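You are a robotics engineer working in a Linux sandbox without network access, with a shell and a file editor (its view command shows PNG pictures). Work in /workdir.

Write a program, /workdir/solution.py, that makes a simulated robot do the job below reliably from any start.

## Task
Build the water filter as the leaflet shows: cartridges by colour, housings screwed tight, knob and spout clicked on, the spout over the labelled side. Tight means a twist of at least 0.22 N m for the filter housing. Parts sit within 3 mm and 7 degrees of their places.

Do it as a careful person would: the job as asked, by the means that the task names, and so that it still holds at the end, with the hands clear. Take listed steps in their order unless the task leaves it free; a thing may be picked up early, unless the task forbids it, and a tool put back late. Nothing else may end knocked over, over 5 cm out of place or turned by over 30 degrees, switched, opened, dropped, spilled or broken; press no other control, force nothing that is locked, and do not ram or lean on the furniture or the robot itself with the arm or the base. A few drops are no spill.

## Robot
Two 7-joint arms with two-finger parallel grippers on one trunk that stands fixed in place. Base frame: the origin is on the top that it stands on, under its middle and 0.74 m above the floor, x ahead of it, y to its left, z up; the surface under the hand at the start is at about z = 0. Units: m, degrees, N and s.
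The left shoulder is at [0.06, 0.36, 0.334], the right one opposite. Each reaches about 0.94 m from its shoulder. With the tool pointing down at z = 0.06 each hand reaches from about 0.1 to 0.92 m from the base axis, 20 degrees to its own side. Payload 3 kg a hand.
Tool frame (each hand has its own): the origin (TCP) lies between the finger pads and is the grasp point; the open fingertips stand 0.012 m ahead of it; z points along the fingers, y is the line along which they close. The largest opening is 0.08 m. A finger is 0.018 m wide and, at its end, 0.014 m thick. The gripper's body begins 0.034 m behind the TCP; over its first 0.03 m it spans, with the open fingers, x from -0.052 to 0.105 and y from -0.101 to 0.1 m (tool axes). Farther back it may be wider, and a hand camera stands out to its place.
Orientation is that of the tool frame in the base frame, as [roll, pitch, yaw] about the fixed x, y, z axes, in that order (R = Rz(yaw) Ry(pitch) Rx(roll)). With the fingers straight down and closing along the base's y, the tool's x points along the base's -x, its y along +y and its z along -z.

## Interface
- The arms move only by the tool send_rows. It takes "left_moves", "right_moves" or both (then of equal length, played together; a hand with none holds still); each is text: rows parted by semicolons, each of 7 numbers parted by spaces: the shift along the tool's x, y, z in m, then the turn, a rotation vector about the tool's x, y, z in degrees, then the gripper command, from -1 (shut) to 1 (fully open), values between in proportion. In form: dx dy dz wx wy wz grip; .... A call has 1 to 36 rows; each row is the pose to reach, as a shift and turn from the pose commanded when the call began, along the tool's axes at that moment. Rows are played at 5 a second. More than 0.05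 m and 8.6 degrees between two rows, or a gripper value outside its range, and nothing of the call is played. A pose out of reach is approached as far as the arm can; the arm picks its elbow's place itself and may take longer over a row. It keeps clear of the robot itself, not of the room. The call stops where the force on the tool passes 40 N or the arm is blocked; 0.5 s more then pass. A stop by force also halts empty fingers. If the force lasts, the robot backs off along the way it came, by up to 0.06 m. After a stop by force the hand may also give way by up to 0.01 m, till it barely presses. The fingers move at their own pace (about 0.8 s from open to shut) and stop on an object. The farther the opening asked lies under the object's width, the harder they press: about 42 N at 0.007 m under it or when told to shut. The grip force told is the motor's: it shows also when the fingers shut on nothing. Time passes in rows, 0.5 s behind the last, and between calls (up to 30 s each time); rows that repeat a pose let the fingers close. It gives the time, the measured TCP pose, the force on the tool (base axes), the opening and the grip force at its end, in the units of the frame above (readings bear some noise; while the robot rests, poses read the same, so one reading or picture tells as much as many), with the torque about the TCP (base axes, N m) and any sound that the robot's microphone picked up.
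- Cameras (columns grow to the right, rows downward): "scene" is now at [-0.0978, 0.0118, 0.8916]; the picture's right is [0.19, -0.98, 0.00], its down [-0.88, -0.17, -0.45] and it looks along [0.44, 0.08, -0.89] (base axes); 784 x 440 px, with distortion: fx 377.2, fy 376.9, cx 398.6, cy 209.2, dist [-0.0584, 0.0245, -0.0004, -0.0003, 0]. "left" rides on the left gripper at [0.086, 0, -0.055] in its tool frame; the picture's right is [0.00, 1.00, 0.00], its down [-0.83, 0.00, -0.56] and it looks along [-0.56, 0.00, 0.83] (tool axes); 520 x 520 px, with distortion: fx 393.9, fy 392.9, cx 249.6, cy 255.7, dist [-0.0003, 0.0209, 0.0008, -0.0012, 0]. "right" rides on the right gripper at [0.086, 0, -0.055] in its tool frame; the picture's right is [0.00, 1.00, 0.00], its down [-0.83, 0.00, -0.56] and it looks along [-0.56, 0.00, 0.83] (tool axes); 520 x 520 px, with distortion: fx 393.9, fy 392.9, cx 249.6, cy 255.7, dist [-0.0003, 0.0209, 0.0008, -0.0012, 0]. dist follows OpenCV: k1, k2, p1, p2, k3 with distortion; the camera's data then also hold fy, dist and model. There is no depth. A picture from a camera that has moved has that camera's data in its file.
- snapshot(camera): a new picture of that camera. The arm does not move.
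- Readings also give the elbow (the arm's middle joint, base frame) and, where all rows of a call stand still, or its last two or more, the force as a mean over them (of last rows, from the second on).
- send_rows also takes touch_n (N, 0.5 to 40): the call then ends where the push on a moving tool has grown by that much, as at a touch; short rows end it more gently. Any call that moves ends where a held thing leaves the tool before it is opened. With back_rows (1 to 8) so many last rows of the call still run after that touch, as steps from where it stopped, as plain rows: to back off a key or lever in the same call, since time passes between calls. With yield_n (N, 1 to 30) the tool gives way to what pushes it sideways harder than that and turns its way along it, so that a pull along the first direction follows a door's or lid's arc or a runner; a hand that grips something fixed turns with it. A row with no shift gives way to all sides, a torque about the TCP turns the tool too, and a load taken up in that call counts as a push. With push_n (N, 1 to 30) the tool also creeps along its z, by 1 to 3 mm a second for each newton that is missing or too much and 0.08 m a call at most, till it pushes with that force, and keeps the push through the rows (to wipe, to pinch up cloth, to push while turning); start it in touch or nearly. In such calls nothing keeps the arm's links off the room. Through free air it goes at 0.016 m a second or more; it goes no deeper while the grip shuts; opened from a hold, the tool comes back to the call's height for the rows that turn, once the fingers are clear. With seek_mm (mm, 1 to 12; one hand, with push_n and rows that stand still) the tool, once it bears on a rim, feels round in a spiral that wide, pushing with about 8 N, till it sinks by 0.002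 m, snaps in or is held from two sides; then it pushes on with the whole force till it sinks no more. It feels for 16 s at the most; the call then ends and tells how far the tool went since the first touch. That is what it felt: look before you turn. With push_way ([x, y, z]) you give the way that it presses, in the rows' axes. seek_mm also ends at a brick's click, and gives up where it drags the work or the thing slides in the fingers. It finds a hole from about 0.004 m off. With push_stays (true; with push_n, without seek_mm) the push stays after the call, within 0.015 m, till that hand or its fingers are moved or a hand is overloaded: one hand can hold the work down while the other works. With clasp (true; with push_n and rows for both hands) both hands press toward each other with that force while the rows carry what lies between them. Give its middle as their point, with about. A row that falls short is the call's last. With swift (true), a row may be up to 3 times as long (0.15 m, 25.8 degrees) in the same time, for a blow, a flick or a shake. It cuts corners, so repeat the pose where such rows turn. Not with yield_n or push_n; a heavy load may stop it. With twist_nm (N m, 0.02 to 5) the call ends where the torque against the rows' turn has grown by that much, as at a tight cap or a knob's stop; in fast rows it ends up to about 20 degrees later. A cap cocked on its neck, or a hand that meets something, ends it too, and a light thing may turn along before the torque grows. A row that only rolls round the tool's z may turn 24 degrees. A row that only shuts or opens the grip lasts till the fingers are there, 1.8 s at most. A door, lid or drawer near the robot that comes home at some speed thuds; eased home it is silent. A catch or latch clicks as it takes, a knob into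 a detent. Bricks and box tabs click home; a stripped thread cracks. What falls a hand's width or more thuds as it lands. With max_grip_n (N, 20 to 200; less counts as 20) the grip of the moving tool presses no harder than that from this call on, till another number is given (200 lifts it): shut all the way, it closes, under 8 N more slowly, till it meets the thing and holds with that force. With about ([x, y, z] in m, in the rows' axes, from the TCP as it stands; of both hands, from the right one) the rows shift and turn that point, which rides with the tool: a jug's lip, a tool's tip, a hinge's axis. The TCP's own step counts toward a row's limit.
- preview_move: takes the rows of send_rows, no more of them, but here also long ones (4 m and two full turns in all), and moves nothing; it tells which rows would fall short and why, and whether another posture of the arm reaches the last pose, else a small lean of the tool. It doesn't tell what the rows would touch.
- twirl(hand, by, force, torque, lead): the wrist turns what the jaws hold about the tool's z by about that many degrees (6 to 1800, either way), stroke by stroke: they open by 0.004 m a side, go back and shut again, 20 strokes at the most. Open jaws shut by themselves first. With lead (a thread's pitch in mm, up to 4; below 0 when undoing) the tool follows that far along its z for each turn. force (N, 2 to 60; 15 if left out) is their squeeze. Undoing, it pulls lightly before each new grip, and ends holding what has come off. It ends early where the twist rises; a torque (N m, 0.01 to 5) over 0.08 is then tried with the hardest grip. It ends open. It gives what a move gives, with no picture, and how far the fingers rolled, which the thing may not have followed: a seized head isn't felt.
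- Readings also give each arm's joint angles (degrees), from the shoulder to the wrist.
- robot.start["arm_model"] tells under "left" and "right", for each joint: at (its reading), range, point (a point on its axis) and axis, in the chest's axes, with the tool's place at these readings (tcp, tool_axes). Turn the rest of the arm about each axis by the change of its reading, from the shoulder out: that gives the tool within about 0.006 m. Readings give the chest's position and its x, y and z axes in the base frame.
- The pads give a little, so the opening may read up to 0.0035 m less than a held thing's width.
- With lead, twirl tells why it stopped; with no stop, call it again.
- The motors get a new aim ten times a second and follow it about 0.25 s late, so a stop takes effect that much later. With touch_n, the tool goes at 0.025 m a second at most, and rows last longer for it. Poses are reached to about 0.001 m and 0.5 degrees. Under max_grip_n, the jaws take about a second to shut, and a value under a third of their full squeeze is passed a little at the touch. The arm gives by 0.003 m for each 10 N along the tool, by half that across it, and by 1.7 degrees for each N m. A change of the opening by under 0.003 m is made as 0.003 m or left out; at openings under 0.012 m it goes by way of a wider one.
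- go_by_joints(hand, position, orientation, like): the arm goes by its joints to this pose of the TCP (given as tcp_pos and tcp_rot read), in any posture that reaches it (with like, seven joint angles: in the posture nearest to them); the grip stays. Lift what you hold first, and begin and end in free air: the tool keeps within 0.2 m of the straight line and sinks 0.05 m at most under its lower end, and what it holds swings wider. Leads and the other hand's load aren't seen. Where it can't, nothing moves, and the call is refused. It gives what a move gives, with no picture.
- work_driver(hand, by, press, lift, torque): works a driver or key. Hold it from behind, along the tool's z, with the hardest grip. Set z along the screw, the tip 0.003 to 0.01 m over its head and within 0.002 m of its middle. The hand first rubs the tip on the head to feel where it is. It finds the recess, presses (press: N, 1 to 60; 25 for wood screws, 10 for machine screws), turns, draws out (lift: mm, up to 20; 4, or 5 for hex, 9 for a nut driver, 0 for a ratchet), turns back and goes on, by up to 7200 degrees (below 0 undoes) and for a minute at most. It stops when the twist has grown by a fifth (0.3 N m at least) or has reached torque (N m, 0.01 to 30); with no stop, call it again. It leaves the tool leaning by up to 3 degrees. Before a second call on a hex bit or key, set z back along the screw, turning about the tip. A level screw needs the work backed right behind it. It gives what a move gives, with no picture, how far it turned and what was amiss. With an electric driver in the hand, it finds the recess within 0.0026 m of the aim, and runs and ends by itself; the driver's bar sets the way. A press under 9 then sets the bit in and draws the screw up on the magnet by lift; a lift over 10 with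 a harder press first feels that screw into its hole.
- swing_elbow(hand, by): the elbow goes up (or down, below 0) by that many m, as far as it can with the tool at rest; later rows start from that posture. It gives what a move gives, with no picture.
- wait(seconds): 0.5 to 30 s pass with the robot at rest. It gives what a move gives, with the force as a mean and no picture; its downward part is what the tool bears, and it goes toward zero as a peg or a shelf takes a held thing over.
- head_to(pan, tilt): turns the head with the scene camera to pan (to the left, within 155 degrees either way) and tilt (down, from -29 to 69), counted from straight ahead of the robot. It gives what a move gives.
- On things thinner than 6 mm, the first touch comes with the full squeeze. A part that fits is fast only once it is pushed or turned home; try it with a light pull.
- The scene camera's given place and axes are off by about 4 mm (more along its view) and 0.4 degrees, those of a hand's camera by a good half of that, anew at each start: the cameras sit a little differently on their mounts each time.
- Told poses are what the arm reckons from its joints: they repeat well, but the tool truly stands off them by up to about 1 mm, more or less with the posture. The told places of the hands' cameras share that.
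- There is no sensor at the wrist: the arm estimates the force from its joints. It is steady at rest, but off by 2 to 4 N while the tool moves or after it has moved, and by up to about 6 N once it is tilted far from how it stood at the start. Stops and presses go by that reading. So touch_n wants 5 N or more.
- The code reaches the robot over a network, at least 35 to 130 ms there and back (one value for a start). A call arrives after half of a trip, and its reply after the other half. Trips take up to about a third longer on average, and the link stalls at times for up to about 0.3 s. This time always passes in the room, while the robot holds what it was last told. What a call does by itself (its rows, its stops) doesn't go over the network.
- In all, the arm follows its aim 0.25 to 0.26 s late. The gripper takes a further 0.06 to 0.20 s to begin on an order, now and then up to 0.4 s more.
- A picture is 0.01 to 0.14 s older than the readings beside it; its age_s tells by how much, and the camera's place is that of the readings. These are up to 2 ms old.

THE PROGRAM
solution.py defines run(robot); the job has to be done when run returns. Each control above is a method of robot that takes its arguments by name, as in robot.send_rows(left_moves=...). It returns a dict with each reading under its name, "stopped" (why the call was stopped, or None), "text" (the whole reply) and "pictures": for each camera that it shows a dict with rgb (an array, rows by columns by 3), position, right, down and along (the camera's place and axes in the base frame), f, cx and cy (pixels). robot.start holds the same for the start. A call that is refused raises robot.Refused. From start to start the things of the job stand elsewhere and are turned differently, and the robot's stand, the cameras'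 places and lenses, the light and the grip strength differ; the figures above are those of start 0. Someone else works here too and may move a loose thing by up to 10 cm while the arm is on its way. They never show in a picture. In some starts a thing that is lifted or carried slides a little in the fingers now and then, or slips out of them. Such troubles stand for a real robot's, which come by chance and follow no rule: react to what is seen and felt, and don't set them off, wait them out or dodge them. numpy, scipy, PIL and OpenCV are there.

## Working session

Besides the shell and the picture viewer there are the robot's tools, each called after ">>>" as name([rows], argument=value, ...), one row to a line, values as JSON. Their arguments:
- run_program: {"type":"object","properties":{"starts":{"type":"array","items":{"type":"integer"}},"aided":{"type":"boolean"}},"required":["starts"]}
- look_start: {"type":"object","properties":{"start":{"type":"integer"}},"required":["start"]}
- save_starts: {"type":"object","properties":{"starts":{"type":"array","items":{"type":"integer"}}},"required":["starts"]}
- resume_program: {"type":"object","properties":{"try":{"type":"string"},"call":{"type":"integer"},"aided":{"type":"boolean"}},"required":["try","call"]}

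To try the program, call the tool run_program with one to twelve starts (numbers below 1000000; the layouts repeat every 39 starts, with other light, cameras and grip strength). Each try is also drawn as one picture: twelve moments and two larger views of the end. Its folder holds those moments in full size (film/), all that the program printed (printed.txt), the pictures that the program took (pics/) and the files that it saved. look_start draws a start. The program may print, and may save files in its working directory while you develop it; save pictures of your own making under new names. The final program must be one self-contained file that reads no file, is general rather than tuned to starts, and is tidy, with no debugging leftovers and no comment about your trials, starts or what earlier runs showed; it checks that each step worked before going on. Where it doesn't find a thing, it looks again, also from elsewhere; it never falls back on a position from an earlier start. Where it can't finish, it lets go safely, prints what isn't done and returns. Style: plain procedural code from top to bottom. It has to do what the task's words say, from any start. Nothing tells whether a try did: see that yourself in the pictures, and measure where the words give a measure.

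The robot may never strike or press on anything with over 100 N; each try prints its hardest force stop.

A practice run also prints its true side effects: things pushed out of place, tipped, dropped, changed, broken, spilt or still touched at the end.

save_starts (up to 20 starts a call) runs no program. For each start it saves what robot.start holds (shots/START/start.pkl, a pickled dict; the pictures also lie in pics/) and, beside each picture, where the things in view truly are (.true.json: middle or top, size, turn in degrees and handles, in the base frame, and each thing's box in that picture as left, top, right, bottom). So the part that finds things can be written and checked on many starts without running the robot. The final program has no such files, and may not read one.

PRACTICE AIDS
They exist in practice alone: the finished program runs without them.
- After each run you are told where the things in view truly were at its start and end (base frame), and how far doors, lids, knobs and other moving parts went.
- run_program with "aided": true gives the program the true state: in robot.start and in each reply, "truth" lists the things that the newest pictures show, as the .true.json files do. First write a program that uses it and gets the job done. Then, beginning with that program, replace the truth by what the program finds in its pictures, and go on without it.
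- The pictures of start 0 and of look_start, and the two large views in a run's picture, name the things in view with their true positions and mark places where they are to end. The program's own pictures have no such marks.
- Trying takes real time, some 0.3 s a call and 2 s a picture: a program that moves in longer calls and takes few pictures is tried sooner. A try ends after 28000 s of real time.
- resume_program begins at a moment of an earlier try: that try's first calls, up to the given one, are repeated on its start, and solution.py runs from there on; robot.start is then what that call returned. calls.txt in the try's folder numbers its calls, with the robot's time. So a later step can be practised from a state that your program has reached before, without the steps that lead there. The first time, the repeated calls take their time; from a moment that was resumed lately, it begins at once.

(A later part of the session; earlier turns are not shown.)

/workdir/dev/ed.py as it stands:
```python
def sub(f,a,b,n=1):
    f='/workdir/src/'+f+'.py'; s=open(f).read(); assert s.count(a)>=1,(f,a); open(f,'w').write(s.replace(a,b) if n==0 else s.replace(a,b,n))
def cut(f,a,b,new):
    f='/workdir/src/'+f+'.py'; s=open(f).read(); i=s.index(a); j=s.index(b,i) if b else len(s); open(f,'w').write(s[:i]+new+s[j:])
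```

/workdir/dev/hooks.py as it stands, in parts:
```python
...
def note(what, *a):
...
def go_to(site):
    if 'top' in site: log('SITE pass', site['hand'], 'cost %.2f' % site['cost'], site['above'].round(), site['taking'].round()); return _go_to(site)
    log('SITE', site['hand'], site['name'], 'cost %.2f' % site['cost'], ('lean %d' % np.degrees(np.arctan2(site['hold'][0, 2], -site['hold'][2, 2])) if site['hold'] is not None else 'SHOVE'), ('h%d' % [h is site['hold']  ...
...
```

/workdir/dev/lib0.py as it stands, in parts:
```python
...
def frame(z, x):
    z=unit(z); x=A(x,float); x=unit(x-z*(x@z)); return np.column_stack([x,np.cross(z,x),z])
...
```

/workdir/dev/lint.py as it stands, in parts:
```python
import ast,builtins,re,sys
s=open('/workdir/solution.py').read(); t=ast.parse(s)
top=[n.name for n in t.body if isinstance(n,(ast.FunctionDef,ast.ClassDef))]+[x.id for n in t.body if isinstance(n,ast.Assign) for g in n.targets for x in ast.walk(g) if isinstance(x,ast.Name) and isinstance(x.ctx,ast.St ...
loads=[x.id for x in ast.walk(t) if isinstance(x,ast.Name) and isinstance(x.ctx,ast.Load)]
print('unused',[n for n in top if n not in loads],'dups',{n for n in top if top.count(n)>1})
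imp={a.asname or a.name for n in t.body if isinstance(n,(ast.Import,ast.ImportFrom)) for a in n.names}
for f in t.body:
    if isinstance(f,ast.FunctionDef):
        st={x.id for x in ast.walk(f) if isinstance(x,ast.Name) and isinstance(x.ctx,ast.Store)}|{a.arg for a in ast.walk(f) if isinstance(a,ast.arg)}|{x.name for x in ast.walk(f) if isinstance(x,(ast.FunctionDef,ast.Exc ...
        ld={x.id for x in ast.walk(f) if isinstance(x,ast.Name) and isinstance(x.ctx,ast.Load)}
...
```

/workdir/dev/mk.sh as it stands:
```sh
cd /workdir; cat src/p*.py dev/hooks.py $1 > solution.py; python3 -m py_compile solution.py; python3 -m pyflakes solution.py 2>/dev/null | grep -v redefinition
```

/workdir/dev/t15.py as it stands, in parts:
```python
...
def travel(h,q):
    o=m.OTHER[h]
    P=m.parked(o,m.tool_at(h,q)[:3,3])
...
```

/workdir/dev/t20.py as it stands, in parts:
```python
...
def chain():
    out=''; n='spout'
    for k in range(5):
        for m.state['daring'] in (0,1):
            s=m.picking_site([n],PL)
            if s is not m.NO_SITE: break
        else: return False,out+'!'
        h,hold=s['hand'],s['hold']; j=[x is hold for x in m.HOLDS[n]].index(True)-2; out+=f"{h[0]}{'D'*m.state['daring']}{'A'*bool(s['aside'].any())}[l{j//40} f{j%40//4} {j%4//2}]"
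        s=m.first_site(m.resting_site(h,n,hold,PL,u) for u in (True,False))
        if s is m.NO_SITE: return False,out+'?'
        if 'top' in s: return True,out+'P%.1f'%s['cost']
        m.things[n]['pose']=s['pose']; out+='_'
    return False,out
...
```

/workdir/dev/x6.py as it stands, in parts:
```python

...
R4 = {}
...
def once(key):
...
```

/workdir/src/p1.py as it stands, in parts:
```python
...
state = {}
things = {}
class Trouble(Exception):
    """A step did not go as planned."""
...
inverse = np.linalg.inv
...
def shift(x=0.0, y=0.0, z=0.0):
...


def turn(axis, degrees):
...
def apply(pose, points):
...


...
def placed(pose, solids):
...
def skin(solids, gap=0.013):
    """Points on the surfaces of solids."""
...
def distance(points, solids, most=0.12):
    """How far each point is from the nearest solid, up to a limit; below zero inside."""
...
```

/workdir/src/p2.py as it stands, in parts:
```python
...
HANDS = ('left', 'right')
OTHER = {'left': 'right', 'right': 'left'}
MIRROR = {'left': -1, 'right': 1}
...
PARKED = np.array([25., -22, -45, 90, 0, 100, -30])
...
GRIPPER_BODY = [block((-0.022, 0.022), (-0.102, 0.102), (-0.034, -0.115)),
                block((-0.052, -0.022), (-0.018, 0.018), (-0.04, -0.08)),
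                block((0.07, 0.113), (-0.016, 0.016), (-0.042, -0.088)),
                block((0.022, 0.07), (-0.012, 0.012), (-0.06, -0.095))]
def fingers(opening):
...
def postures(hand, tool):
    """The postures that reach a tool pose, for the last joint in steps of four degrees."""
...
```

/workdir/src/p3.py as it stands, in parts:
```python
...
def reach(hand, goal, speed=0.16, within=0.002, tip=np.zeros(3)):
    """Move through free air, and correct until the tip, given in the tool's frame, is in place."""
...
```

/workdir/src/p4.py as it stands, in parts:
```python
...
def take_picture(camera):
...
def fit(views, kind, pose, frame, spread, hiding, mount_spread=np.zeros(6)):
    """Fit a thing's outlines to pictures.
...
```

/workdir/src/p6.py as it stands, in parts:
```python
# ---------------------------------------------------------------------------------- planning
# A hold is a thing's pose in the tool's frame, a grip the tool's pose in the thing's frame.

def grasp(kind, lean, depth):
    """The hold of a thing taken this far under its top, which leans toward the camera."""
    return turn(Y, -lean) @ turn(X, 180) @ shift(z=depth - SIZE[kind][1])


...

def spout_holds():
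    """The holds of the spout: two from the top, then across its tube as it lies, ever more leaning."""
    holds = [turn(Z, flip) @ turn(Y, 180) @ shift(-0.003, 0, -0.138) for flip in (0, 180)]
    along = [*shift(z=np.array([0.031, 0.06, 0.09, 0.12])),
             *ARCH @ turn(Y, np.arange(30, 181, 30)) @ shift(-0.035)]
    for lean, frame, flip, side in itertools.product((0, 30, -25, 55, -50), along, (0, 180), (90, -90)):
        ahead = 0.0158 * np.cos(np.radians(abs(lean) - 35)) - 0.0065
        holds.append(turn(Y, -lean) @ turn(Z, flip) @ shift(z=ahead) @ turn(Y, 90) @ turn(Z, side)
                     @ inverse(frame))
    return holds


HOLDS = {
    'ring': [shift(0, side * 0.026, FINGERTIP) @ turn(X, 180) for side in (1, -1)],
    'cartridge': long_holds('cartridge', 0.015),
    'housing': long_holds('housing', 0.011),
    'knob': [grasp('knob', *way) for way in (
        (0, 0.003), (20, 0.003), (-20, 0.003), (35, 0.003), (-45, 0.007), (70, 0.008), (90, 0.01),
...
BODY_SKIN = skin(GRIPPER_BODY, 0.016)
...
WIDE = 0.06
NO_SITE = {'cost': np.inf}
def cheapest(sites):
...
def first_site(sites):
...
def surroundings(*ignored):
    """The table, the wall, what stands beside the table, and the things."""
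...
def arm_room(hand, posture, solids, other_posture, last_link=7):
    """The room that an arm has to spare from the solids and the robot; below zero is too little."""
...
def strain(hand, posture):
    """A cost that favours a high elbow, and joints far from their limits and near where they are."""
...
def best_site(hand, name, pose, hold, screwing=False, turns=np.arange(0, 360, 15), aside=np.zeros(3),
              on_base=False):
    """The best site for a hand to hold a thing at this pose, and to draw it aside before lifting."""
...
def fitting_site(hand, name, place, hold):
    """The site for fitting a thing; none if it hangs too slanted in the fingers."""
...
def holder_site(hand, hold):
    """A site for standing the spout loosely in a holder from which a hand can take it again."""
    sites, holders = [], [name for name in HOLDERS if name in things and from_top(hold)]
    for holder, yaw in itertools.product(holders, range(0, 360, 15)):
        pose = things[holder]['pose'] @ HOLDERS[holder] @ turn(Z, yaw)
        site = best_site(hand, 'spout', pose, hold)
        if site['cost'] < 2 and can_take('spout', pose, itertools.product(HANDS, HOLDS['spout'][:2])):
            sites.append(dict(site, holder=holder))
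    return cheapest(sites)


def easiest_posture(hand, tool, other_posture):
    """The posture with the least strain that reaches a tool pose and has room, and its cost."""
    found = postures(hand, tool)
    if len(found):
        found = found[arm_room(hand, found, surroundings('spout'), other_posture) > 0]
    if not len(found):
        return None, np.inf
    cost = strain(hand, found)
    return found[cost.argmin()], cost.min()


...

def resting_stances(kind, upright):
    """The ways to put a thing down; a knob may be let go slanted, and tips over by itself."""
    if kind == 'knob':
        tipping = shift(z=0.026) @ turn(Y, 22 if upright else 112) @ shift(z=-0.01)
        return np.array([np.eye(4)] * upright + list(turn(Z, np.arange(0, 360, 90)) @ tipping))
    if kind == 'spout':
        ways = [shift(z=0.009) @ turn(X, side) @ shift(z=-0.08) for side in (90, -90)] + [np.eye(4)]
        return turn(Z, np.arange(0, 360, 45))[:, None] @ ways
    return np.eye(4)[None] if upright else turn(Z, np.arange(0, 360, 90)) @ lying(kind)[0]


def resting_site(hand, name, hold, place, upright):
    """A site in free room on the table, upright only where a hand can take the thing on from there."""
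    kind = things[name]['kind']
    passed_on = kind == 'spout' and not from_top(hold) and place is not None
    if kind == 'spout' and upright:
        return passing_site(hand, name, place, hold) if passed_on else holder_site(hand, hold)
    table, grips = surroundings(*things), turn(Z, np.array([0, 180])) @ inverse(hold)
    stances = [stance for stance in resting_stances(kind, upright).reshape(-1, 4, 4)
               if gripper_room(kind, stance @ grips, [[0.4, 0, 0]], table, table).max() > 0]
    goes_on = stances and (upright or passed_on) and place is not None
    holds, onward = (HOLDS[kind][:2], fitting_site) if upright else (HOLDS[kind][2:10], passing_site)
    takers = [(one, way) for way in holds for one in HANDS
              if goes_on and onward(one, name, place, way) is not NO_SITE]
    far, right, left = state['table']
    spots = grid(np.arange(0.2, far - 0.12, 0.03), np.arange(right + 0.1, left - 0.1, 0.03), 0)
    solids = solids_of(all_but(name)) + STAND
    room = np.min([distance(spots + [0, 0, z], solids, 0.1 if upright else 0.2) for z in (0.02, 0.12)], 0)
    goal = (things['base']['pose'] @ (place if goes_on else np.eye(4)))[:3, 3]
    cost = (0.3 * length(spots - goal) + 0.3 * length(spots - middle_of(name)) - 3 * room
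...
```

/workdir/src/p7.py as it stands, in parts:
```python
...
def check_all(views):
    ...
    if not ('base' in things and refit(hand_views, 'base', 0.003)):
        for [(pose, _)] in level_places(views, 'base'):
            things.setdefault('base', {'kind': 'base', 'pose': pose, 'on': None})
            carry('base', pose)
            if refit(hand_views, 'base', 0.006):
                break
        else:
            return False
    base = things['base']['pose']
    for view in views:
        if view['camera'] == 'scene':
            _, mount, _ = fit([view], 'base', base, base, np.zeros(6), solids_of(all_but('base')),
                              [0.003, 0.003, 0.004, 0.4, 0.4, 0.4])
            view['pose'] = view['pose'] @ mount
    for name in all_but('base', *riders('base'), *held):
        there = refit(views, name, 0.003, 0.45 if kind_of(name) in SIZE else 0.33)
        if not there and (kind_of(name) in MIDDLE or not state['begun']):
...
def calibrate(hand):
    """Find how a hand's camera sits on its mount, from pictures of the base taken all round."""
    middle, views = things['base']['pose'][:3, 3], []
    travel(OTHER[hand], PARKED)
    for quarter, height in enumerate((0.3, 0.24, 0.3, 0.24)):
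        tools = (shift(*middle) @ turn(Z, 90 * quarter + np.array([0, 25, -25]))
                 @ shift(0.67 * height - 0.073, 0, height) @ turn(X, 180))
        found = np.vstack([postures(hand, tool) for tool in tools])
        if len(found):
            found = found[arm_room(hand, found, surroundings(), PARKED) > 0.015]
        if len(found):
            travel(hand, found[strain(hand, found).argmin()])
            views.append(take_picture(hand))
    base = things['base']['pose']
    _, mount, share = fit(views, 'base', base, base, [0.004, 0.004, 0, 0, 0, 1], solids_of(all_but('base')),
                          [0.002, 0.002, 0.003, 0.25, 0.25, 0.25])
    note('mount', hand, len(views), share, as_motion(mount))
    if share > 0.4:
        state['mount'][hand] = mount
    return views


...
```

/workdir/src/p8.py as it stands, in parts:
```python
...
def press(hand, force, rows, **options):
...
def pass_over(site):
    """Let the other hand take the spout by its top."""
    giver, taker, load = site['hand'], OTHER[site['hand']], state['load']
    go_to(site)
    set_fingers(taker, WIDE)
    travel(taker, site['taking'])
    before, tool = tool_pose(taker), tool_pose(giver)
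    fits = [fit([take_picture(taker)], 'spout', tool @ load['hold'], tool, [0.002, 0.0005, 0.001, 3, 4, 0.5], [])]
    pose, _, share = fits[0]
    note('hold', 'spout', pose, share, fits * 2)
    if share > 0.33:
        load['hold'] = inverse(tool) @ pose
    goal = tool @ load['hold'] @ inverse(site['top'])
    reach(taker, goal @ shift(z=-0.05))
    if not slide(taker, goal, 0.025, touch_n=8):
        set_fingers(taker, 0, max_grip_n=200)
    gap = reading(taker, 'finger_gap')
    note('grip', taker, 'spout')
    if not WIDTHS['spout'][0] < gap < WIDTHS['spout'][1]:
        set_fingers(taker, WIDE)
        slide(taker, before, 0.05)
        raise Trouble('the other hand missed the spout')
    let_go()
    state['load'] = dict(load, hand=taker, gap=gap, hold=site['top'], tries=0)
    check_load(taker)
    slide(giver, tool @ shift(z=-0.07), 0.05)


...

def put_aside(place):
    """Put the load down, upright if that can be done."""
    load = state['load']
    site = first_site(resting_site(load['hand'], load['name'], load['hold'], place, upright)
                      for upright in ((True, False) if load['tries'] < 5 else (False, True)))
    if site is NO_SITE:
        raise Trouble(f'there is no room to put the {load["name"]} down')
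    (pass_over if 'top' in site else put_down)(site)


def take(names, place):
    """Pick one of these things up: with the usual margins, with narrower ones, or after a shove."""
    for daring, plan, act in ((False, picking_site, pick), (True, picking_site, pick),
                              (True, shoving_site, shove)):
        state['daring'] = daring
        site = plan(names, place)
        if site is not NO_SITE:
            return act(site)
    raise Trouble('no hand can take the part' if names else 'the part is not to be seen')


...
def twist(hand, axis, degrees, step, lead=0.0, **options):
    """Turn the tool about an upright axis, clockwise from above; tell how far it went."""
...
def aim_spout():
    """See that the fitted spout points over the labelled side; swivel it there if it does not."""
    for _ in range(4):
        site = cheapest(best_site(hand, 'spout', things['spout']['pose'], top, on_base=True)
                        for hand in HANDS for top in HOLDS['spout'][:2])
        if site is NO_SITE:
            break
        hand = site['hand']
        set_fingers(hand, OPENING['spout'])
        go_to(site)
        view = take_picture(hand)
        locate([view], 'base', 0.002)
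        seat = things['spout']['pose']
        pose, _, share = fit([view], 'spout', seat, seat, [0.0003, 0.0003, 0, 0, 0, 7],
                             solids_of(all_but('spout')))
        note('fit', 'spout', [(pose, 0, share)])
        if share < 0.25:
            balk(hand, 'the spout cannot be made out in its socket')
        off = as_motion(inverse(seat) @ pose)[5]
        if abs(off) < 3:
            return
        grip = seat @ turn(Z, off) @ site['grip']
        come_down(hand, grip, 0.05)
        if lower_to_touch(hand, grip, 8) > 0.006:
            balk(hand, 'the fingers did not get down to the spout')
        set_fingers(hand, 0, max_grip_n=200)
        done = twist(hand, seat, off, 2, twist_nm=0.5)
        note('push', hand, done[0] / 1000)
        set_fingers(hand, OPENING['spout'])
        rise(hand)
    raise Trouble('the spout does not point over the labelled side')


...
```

View /workdir/dev/o.png

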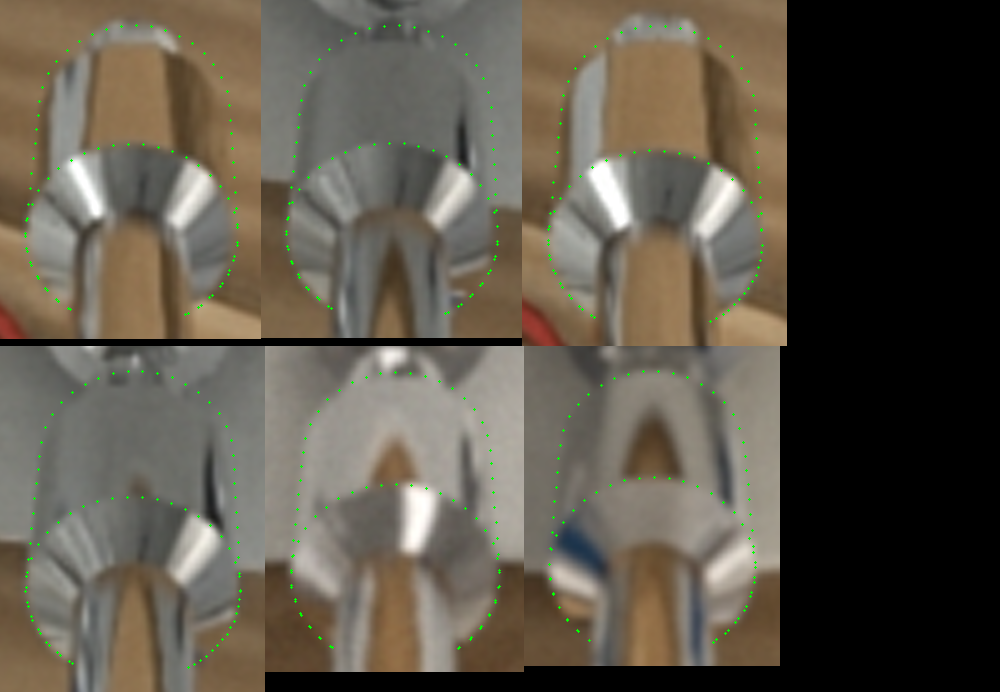

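```bash
cd /workdir && nproc && cp -r src src_bak6 && python3 - <<'E'
import sys; sys.path.insert(0,'dev')
from ed import *
cut('p6','def spout_holds():','    along = [','''def spout_holds():
    """The holds of the spout: from the top, then across its tube as it lies, ever more leaning."""
    holds = [SPOUT_TOP]
''')
sub('p6','def grasp(kind','''SPOUT_TOP = turn(Y, 180) @ shift(-0.003, 0, -0.138)


def grasp(kind''')
sub('p6',"# A hold is a thing's pose in the tool's frame, a grip the tool's pose in the thing's frame.\n\n","# A hold is a thing's pose in the tool's frame, a grip the tool's pose in the thing's frame.\n\n")
sub('p6',"itertools.product(HANDS, HOLDS['spout'][:2])","[(one, SPOUT_TOP) for one in HANDS]")
cut('p6','def easiest_posture','def resting_stances','''def easiest_posture(hand, tools, solids, other_posture, margin=0.0):
    """The posture with the least strain that reaches one of these tool poses with room, and its cost."""
    found = np.vstack([postures(hand, tool) for tool in tools])
    if len(found):
        found = found[arm_room(hand, found, solids, other_posture) > margin]
    if not len(found):
        return None, np.inf
    cost = strain(hand, found)
    return found[cost.argmin()], cost.min()


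def passing_site(hand, name, place, hold):
    """A site high over the table where the other hand can take the spout by its top from this one."""
    taker, sites, solids, top = OTHER[hand], [], surroundings(name), inverse(SPOUT_TOP)
    giving = placed(inverse(hold), GRIPPER_BODY + fingers(0.01))
    taking = apply(top, np.vstack([BODY_SKIN, skin(fingers(WIDE))]))
    if distance(taking, giving).min() < 0.025:
        return NO_SITE
    for flip in (0, 180):
        pose = shift(0.33, 0, 0.4) @ turn(X, -45 * MIRROR[hand]) @ turn(Z, flip) @ shift(z=-0.09)
        tool = pose @ inverse(hold)
        posture, cost = easiest_posture(hand, [tool], solids, PARKED)
        if tool[Z, Z] < 0.1 and cost < np.inf:
            second, more = easiest_posture(taker, [pose @ top @ shift(z=-0.08)], solids, posture)
            more += min(fitting_site(taker, name, place, SPOUT_TOP)['cost'], 3)
            sites.append({'cost': cost + more, 'hand': hand, 'above': posture, 'other': PARKED,
                          'taking': second})
    return first_site([cheapest(sites)])


''')
sub('p6',"(HOLDS[kind][2:10], passing_site)","(HOLDS[kind][1:9], passing_site)")
cut('p7','        found = np.vstack([postures(hand, tool) for tool in tools])','    base = things[','''        posture, cost = easiest_posture(hand, tools, surroundings(), PARKED, 0.015)
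        if cost < np.inf:
            travel(hand, posture)
            views.append(take_picture(hand))
''')
cut('p8','    fits = [fit([take_picture(taker)]','    reach(taker, goal','''    pose, _, share = fit([take_picture(taker)], 'spout', tool @ load['hold'], tool,
                         [0.002, 0.0005, 0.001, 3, 4, 0.5], [])
    note('hold', 'spout', pose, share, [(pose, 0, share)] * 2)
    if share > 0.33:
        load['hold'] = inverse(tool) @ pose
    goal = tool @ load['hold'] @ inverse(SPOUT_TOP)
''')
sub('p8',"hold=site['top'], tries=0","hold=SPOUT_TOP, tries=0")
cut('p8','def put_aside','def take(','''def put_aside(place):
    """Put the load down, if that can be done upright and where it can be taken on to its place."""
    load = state['load']
    ways = [(place, True), (place, False)][::1 if load['tries'] < 5 else -1] + [(None, False)]
    site = first_site(resting_site(load['hand'], load['name'], load['hold'], *way) for way in ways)
    if site is NO_SITE:
        raise Trouble(f'there is no room to put the {load["name"]} down')
    (pass_over if 'taking' in site else put_down)(site)


''')
cut('p8',"        site = cheapest(best_site(hand, 'spout', things['spout']['pose'], top","        if site is NO_SITE:\n            break\n        hand = site['hand']","""        site = cheapest(best_site(hand, 'spout', things['spout']['pose'], SPOUT_TOP, on_base=True)
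                        for hand in HANDS)
""")
sub('p8',"        if abs(off) < 3:","        if abs(off) < 4:")
sub('p8',"""        done = twist(hand, seat, off, 2, twist_nm=0.5)
        note('push', hand, done[0] / 1000)
""","""        twist(hand, seat, off, 2, twist_nm=0.5)
        press(hand, 22, 6)
        note('push', hand, 0)
        press(hand, 2, 5)
""")
E
sed -i "s/if 'top' in site: log/if 'taking' in site: log/" dev/hooks.py; sed -i "s/if 'top' in s:/if 'taking' in s:/; s/index(True)-2/index(True)-1/" dev/t20.py
export OMP_NUM_THREADS=1; for i in 0 1 2 3; do (python3 dev/t15.py 0 $(seq $i 4 38) > /tmp/t15_$i.txt 2>&1 &) ; done; sleep 400; cat /tmp/t15_*.txt | sort -n
```

```text
2
0: r(0.4) r(0.3) r(0.3) | r-25(0.3) l25(0.2) r(0.2) | r90>r(0.3)*r300 r-60>r(0.3)*r285 l90>l(0.3)*l300 | l20(0.2) l(0.3) legs 46 47 t 20
1: l(0.3) l(0.4) r(0.4) | l25(0.2) l(0.6) l25(0.2) | r-60>r(0.2)*r285 r-45>r(0.3)*r285 r-90_r-60>r(0.3)*r315 | l20(0.2) r(0.6) legs 43 43 t 23
2: r(1.5) l(0.6) l(0.4) | r25(0.4) l25(0.4) l(0.3) | r25(0.4)*r90T r90>l(0.6)*l300 r75>l(0.3)*l315 | l(0.3) l(0.4) legs 44 46 t 16
3: r(0.4) r(0.3) r(0.3) | r(0.2) l25(0.2) l(0.2) | r90>r(0.3)*r300 r-45>r(0.3)*r285 r90>r(0.2)*r285 | l(0.3) l(0.4) legs 40 42 t 19
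4: l(0.4) l(0.3) l(0.3) | r-25(0.2) r-25(0.3) r(0.2) | r90>r(0.8)*l315 r90>r(0.3)*l300 l-90_l-60>l(0.3)*l285 | l(0.2) l(0.3) legs 47 47 t 20
5: r(0.4) r(0.3) l(0.3) | r-25(0.2) l(0.3) l(0.3) | r90>r(0.3)*r285 l90_l90>l(0.3)*l300 r135_r90>r(0.5)*l285 | l(0.3) l(0.3) legs 49 52 t 21
6: l(0.3) l(0.3) l(0.3) | r(0.2) l25(0.2) r(0.3) | r-60>l(0.3)*l300 l90>l(0.2)*l300 r90>r(0.3)*r300 | l20(0.3) l(0.5) legs 42 42 t 18
7: r(0.4) r(0.3) r(0.3) | r25(0.3) r(0.3) r(0.3) | r90>r(0.3)*r300 r90>r(0.3)*r285 l-90_l-60>l(0.3)*l300 | l(0.3) l(0.3) legs 46 49 t 22
8: l(0.3) l(0.3) l(0.4) | r(0.2) l(0.3) r25(0.2) | l90>l(0.3)*l300 r90>r(0.3)*l315 r90>r(0.3)*r300 | l(0.3) l(0.4) legs 42 42 t 21
9: l(0.3) l(0.3) r(0.3) | l(0.2) l(0.3) r(0.3) | r-60>r(0.2)*r285 l90>r(0.3)*l300 r-60>r(0.3)*r285 | r(0.5) r(0.4) legs 44 47 t 23
10: l(0.3) l(0.3) r(0.3) | l(0.2) l(0.2) r(0.2) | l90>r(0.3)*r300 r90>r(0.3)*r285 r90>r(0.3)*r300 | l(0.4) l(0.4) legs 39 44 t 18
11: l(0.4) l(0.3) l(0.3) | r-25(0.3) l(0.3) r(0.2) | r-60>r25(0.3)*l300 r90>r(0.3)*l285 l90>l(0.3)*l285 | r(0.3) l(0.4) legs 45 45 t 19
12: l(0.3) l(0.3) r(0.3) | r(0.2) l(0.3) r(0.2) | r90>r(0.3)*r285 l90>l(0.2)*l285 r90>r(0.3)*r300 | l20(0.3) l(0.3) legs 44 47 t 21
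13: r(0.4) r(0.3) l(0.3) | r(0.2) l25(0.2) l(0.2) | r90>r(0.3)*r300 l90>r(0.2)*r285 l-90_l90>l(0.3)*l300 | l(0.3) l(0.3) legs 48 48 t 23
14: r(0.4) r(0.3) r(0.3) | r-25(0.2) l25(0.2) r-25(0.2) | r90>r(0.3)*r105 r-60>r(0.3)*r300 r90>r(0.3)*r285 | r(0.3) l(0.3) legs 46 48 t 23
15: r(0.4) l(0.4) l(0.3) | l25(0.2) l25(0.2) l(0.3) | r-60>r(0.4)*r315 r-60>r(0.3)*r315 r-60>r(0.2)*r300 | l(0.3) l(0.3) legs 37 37 t 20
16: r(0.3) r(0.3) r(0.3) | r(0.2) l25(0.2) r(0.2) | r90>r(0.3)*r300 r90>r(0.3)*r285 r-45>r(0.2)*r285 | l(0.3) l(0.3) legs 40 42 t 21
17: l(0.3) l(0.3) r(0.3) | l25(0.2) r(0.3) r(0.3) | r-60>r(0.4)*l285 r90>r(0.3)*r300 l90>r(0.3)*r285 | r(0.5) r(0.3) legs 49 49 t 26
18: l(0.3) l(0.3) l(0.3) | l(0.2) l25(0.2) r(0.2) | r-60>r(0.3)*r300 l90>l(0.3)*l285 l120_l-60>l(0.3)*l300 | r(0.3) l(0.4) legs 43 43 t 22
19: r(0.4) r(0.3) r(0.3) | l25(0.5) l(0.7) l(0.3) | r-60>r(0.3)*r315 l90>l(0.7)*r300 r135_r90>r(0.3)*r285 | l(0.3) l(0.3) legs 46 47 t 27
20: r(0.4) r(0.3) r(0.3) | r(0.3) l(0.3) l(0.2) | r-60>r(0.3)*r315 r90>r(0.3)*r285 r-60A>r(0.3)*r285 | l(0.3) l(0.3) legs 40 40 t 25
21: r(0.3) r(0.3) r(0.3) | l25(0.2) r(0.3) r(0.2) | r90>r(0.3)*r300 r-60>r(0.3)*r285 l-60>l(0.3)*l285 | l(0.3) l(0.3) legs 41 41 t 24
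22: l(0.3) l(0.3) r(0.3) | r(0.3) l(0.3) r(0.2) | r75>r(0.3)*r315 l90>l(0.3)*l300 r-90_r90>r(0.3)*r300 | r(0.4) r(0.4) legs 45 46 t 26
23: l(0.3) l(0.3) l(0.3) | r(0.2) l(0.2) r(0.2) | r(0.2)*r300 r-60>r(0.2)*r285 l-90_l-60>l(0.3)*l300 | l-20(1.0) r(0.4) legs 40 42 t 22
24: r(0.4) r(0.3) r(0.3) | l(0.6) l(0.3) r(0.2) | l(0.7)*r315 r90>r(0.3)*r300 l75>l(0.3)*l300 | l(0.3) l(0.3) legs 42 42 t 18
25: l(0.3) l(0.3) r(0.3) | r(0.2) l25(0.2) r(0.2) | r-60>r(0.3)*r300 l90>l(0.2)*l285 r135_r90>r(0.3)*r285 | l(0.3) l(0.3) legs 42 42 t 24
26: r(0.4) r(0.3) l(0.3) | l25(0.2) l25(0.2) r-25(0.2) | r90>r(0.3)*r315 r120_r90>r(0.3)*r300 l-105_r-60>r(0.2)*r285 | l(0.3) l(0.3) legs 47 50 t 32
27: l(0.4) l(0.3) l(0.3) | r-25(0.3) l(0.2) r(0.2) | r90>r(0.3)*r315 l90>l(0.2)*l300 r-45>r(0.2)*r285 | l(0.3) l(0.3) legs 40 40 t 24
28: l(0.4) l(0.3) l(0.4) | r(0.3) l(0.3) r(0.3) | l(0.3)*r300 r90>l(0.3)*l315 r90>r(0.3)*r300 | l20(0.2) l(0.5) legs 41 42 t 21
29: r(0.4) r(0.4) l(0.3) | r(0.3) l25(0.2) r(0.3) | r90>r(0.3)*r285 r90>r(0.5)*r330 l90>r(0.3)*r300 | l20(0.3) l(0.3) legs 48 55 t 27
30: l(0.4) l(0.3) l(0.3) | l25(0.2) l(0.3) r(0.2) | r90>r(0.3)*r315 r90>r(0.3)*r300 l90>l(0.2)*l285 | l(0.3) l(0.3) legs 36 40 t 25
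31: l(0.3) l(0.3) l(0.3) | r(0.3) l25(0.2) r(0.2) | r90>r(0.3)*l285 r-45>r(0.2)*r300 r-60>r(0.2)*r270 | r(0.3) r(0.4) legs 41 44 t 26
32: l(0.4) l(0.3) l(0.3) | l(0.2) l(0.2) r(0.2) | r-60>r(0.3)*r300 r90>r(0.3)*r285 r135_r-60>r(0.2)*r285 | l(0.3) l(0.3) legs 36 37 t 24
33: l(0.4) l(0.3) l(0.3) | l25(0.2) l(0.3) r(0.3) | r90>r(0.3)*r300 r-60>l(0.3)*l315 l90>r(0.3)*r285 | l(0.2) l(0.3) legs 39 39 t 17
34: l(0.4) l(0.3) l(0.3) | r(0.2) l(0.2) r(0.2) | r90>r(0.3)*r285 r-60>r(0.3)*r285 r-60>r(0.3)*r300 | l(0.3) l(0.3) legs 37 37 t 17
35: l(0.3) l(0.3) r(0.3) | r(0.2) r(0.2) r(0.2) | r90>r(0.3)*r285 l90>l(0.4)*r285 r90>r(0.2)*r300 | r(0.4) r(0.4) legs 43 43 t 17
36: l(0.4) l(0.4) l(0.4) | r25(0.3) l(0.5) r(0.5) | l(0.5)*l315 r-60>r(0.3)*r315 r-60>r(0.4)*l315 | r(0.3) r(0.4) legs 45 49 t 17
37: r(0.3) r(0.3) r(0.3) | r(0.2) l(0.3) r(0.2) | l25(0.3)*r285 l-60>l(0.3)*l300 r90>r(0.3)*r300 | l(0.3) l(0.3) legs 42 47 t 7
38: l(0.4) l(0.3) l(0.3) | l(0.2) r(0.2) l(0.2) | r(0.3)*r285 r-45>r(0.3)*l285 r90A>r(0.5)*l285 | l(0.3) l(0.3) legs 40 40 t 10
```

```bash
cd /workdir && for f in runs/02[6-9]*/log.txt runs/03[0-5]*/log.txt; do awk -v f=$f '/SITE/{w=$5} / touch /{ if (w=="spout") s=s" "$5} / seek /{ if (w=="spout") s=s" S"} END{ if (s) print f, s}' $f; done; python3 dev/lint.py; sh dev/mk.sh dev/x6.py
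```

```text
runs/026_start55/log.txt  -4.2
runs/026_start56/log.txt  -3.3
runs/026_start57/log.txt  -3.5
runs/026_start59/log.txt  -3.2
runs/026_start61/log.txt  -3.8
runs/026_start62/log.txt  -3.9
runs/026_start63/log.txt  -4.6 11.5 S 10.2 S 8.8 10.0 S 8.2 S 6.4 -4.4 -0.3 -4.7
runs/026_start64/log.txt  -2.6
runs/026_start65/log.txt  -3.9
runs/026_start66/log.txt  -3.3
runs/028_start81/log.txt  -4.3 13.6 S -2.4
runs/028_start82/log.txt  -0.3 -2.0
runs/028_start84/log.txt  16.4 S 0.7 -1.9
runs/029_start90/log.txt  8.5 S 6.6 S 6.1 8.3 S 6.0 S 6.1
runs/029_start91/log.txt  10.9 S -4.0 -2.5
runs/029_start93/log.txt  12.7 S -3.5 -2.0
runs/030_start106/log.txt  -3.7
runs/030_start107/log.txt  -3.5
runs/030_start108/log.txt  -3.2
runs/030_start109/log.txt  -3.8
runs/030_start110/log.txt  -3.6
runs/030_start111/log.txt  -3.2
runs/030_start112/log.txt  -3.1
runs/030_start113/log.txt  -3.9
runs/030_start114/log.txt  -3.3
runs/030_start115/log.txt  -3.0
runs/032_start202/log.txt  -3.0
runs/032_start203/log.txt  -2.7
runs/032_start208/log.txt  -3.8
unused ['LOG'] dups {'go_to', 'run'}
note undefined  unused {'c'} shadows 
```

>>> run_program(starts=[1,7,9,11], aided=true)

```text
start 1: the program ran to its end; ended at 212 s after 105 calls; force stops 0; side effects: none; picture: runs/038_start1/film.png
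truly, at the start (base frame, m): filter base middle [0.259, 0.166, 0.032], turned 60.0 degrees; sealing ring middle [0.479, 0.281, 0.023], turned -96.0 degrees; sediment cartridge middle [0.263, 0.5, 0.056], turned -56.0 degrees; sealing ring middle [0.469, 0.194, 0.023], turned -96.0 degrees; carbon cartridge middle [0.383, 0.573, 0.056], turned -84.0 degrees; sealing ring middle [0.46, 0.108, 0.023], turned -96.0 degrees; mineral cartridge middle [0.285, 0.42, 0.056], turned 175.0 degrees; filter housing middle [0.195, -0.162, 0.028], turned 27.0 degrees; filter housing middle [0.325, -0.353, 0.028], turned 88.0 degrees; filter housing middle [0.454, -0.152, 0.028], turned 96.0 degrees; valve knob middle [0.408, 0.452, 0.01], turned 0.0 degrees; filter spout middle [0.459, 0.009, 0.095], turned -6.0 degrees; filter leaflet middle [0.659, 0.163, 0.133], turned -94.0 degrees; ribbed parts board middle [0.467, 0.171, 0.016], turned -96.0 degrees
truly, at the end (base frame, m): filter base middle [0.26, 0.166, 0.032], turned 60.0 degrees; sealing ring middle [0.479, 0.28, 0.023], turned -96.0 degrees; sediment cartridge middle [0.263, 0.5, 0.056], turned -56.0 degrees; sealing ring middle [0.47, 0.194, 0.023], turned -96.0 degrees; carbon cartridge middle [0.383, 0.573, 0.056], turned -84.0 degrees; sealing ring middle [0.46, 0.107, 0.023], turned -96.0 degrees; mineral cartridge middle [0.285, 0.42, 0.056], turned 175.0 degrees; filter housing middle [0.195, -0.162, 0.028], turned 27.0 degrees; filter housing middle [0.325, -0.353, 0.028], turned 88.0 degrees; filter housing middle [0.454, -0.152, 0.028], turned 96.0 degrees; valve knob middle [0.408, 0.452, 0.01], turned 0.0 degrees; filter spout middle [0.341, 0.241, 0.124], turned 61.0 degrees; lid middle [0.69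, -0.64, 0.283], turned -90.0 degrees
The filter is built.
calls 105 time 211.6 cpu 51

start 7: the program ran to its end; ended at 455 s after 212 calls; force stops 0; side effects: none; picture: runs/038_start7/film.png
truly, at the start (base frame, m): filter base middle [0.208, 0.05, 0.032], turned -102.0 degrees; sealing ring middle [0.371, 0.185, 0.023], turned -94.0 degrees; sediment cartridge middle [0.251, 0.381, 0.056], turned -48.0 degrees; sealing ring middle [0.365, 0.098, 0.023], turned -94.0 degrees; carbon cartridge middle [0.335, 0.323, 0.056], turned -98.0 degrees; sealing ring middle [0.358, 0.012, 0.023], turned -94.0 degrees; mineral cartridge middle [0.227, 0.29, 0.056], turned -83.0 degrees; filter housing middle [0.205, -0.265, 0.028], turned -107.0 degrees; filter housing middle [0.31, -0.31, 0.028], turned 90.0 degrees; filter housing middle [0.552, -0.239, 0.028], turned -53.0 degrees; valve knob middle [0.399, 0.296, 0.01], turned -176.0 degrees; filter spout middle [0.36, -0.087, 0.095], turned -4.0 degrees; filter leaflet middle [0.574, 0.148, 0.133], turned -77.0 degrees; ribbed parts board middle [0.363, 0.075, 0.016], turned -94.0 degrees
truly, at the end (base frame, m): filter base middle [0.208, 0.05, 0.032], turned -102.0 degrees; sealing ring middle [0.371, 0.185, 0.023], turned -94.0 degrees; sediment cartridge middle [0.251, 0.381, 0.056], turned -48.0 degrees; sealing ring middle [0.365, 0.098, 0.023], turned -94.0 degrees; carbon cartridge middle [0.335, 0.323, 0.056], turned -98.0 degrees; sealing ring middle [0.358, 0.012, 0.023], turned -94.0 degrees; mineral cartridge middle [0.227, 0.29, 0.056], turned -83.0 degrees; filter housing middle [0.19, -0.26, 0.028], turned 165.0 degrees; filter housing middle [0.31, -0.31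, 0.028], turned 90.0 degrees; filter housing middle [0.552, -0.239, 0.028], turned -53.0 degrees; valve knob middle [0.399, 0.296, 0.01], turned -176.0 degrees; filter spout middle [0.154, -0.047, 0.124], turned -101.0 degrees; lid middle [0.69, -0.69, 0.283], turned -90.0 degrees
Trouble: the other hand missed the spout
Trouble: the spout left the fingers
Trouble: the spout left the fingers
The filter is built.
calls 212 time 455.1 cpu 132

start 9: the program ran to its end; ended at 459 s after 188 calls; force stops 0; side effects: none; picture: runs/038_start9/film.png
truly, at the start (base frame, m): filter base middle [0.228, 0.069, 0.032], turned 119.0 degrees; sealing ring middle [0.446, 0.213, 0.023], turned -90.0 degrees; sediment cartridge middle [0.369, 0.341, 0.056], turned -161.0 degrees; sealing ring middle [0.447, 0.126, 0.023], turned -90.0 degrees; carbon cartridge middle [0.398, 0.518, 0.056], turned 6.0 degrees; sealing ring middle [0.447, 0.039, 0.023], turned -90.0 degrees; mineral cartridge middle [0.3, 0.342, 0.056], turned 158.0 degrees; filter housing middle [0.265, -0.179, 0.028], turned 38.0 degrees; filter housing middle [0.265, -0.297, 0.028], turned 77.0 degrees; filter housing middle [0.474, -0.268, 0.028], turned 67.0 degrees; valve knob middle [0.475, 0.294, 0.01], turned 148.0 degrees; filter spout middle [0.457, -0.059, 0.095], turned 0.0 degrees; filter leaflet middle [0.645, 0.066, 0.133], turned -86.0 degrees; ribbed parts board middle [0.447, 0.103, 0.016], turned -90.0 degrees
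truly, at the end (base frame, m): filter base middle [0.228, 0.069, 0.032], turned 119.0 degrees; sealing ring middle [0.446, 0.214, 0.023], turned -90.0 degrees; sediment cartridge middle [0.369, 0.341, 0.056], turned -161.0 degrees; sealing ring middle [0.446, 0.127, 0.023], turned -90.0 degrees; carbon cartridge middle [0.398, 0.518, 0.056], turned 6.0 degrees; sealing ring middle [0.446, 0.04, 0.023], turned -90.0 degrees; mineral cartridge middle [0.3, 0.342, 0.056], turned 158.0 degrees; filter housing middle [0.265, -0.179, 0.028], turned 38.0 degrees; filter housing middle [0.265, -0.297, 0.028], turned 77.0 degrees; filter housing middle [0.474, -0.268, 0.028], turned 67.0 degrees; valve knob middle [0.475, 0.294, 0.01], turned 148.0 degrees; filter spout middle [0.205, 0.179, 0.124], turned 122.0 degrees; lid middle [0.69, -0.69, 0.283], turned -90.0 degrees
Trouble: the spout does not go into its seat
Trouble: the spout does not go into its seat
Trouble: the spout is not where it was
The filter is built.
calls 188 time 458.7 cpu 97

start 11: the program ran to its end; ended at 268 s after 84 calls; force stops 0; side effects: none; picture: runs/038_start11/film.png
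truly, at the start (base frame, m): filter base middle [0.231, -0.028, 0.032], turned 91.0 degrees; sealing ring middle [0.411, 0.098, 0.023], turned -105.0 degrees; sediment cartridge middle [0.212, 0.336, 0.056], turned -166.0 degrees; sealing ring middle [0.389, 0.014, 0.023], turned -105.0 degrees; carbon cartridge middle [0.424, 0.42, 0.056], turned 111.0 degrees; sealing ring middle [0.367, -0.07, 0.023], turned -105.0 degrees; mineral cartridge middle [0.255, 0.235, 0.056], turned 143.0 degrees; filter housing middle [0.261, -0.246, 0.028], turned -97.0 degrees; filter housing middle [0.358, -0.407, 0.028], turned -119.0 degrees; filter housing middle [0.399, -0.268, 0.028], turned 83.0 degrees; valve knob middle [0.372, 0.206, 0.01], turned -48.0 degrees; filter spout middle [0.352, -0.168, 0.095], turned -15.0 degrees; filter leaflet middle [0.61, -0.003, 0.133], turned -92.0 degrees; ribbed parts board middle [0.384, -0.008, 0.016], turned -105.0 degrees
truly, at the end (base frame, m): filter base middle [0.231, -0.028, 0.032], turned 91.0 degrees; sealing ring middle [0.412, 0.098, 0.023], turned -104.0 degrees; sediment cartridge middle [0.212, 0.336, 0.056], turned -166.0 degrees; sealing ring middle [0.39, 0.014, 0.023], turned -104.0 degrees; carbon cartridge middle [0.424, 0.42, 0.056], turned 111.0 degrees; sealing ring middle [0.369, -0.071, 0.023], turned -104.0 degrees; mineral cartridge middle [0.255, 0.235, 0.056], turned 143.0 degrees; filter housing middle [0.256, -0.278, 0.028], turned 84.0 degrees; filter housing middle [0.358, -0.407, 0.028], turned -119.0 degrees; filter housing middle [0.399, -0.268, 0.028], turned 83.0 degrees; valve knob middle [0.372, 0.206, 0.01], turned -48.0 degrees; filter spout middle [0.282, -0.258, 0.017], turned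 -21.0 degrees
Trouble: no hand can take the part
Trouble: no hand can take the part
Trouble: no hand can take the part
Trouble: no hand can take the part
Trouble: no hand can take the part
Trouble: no hand can take the part
Trouble: no hand can take the part
Not done: spout
calls 84 time 268.3 cpu 179
```

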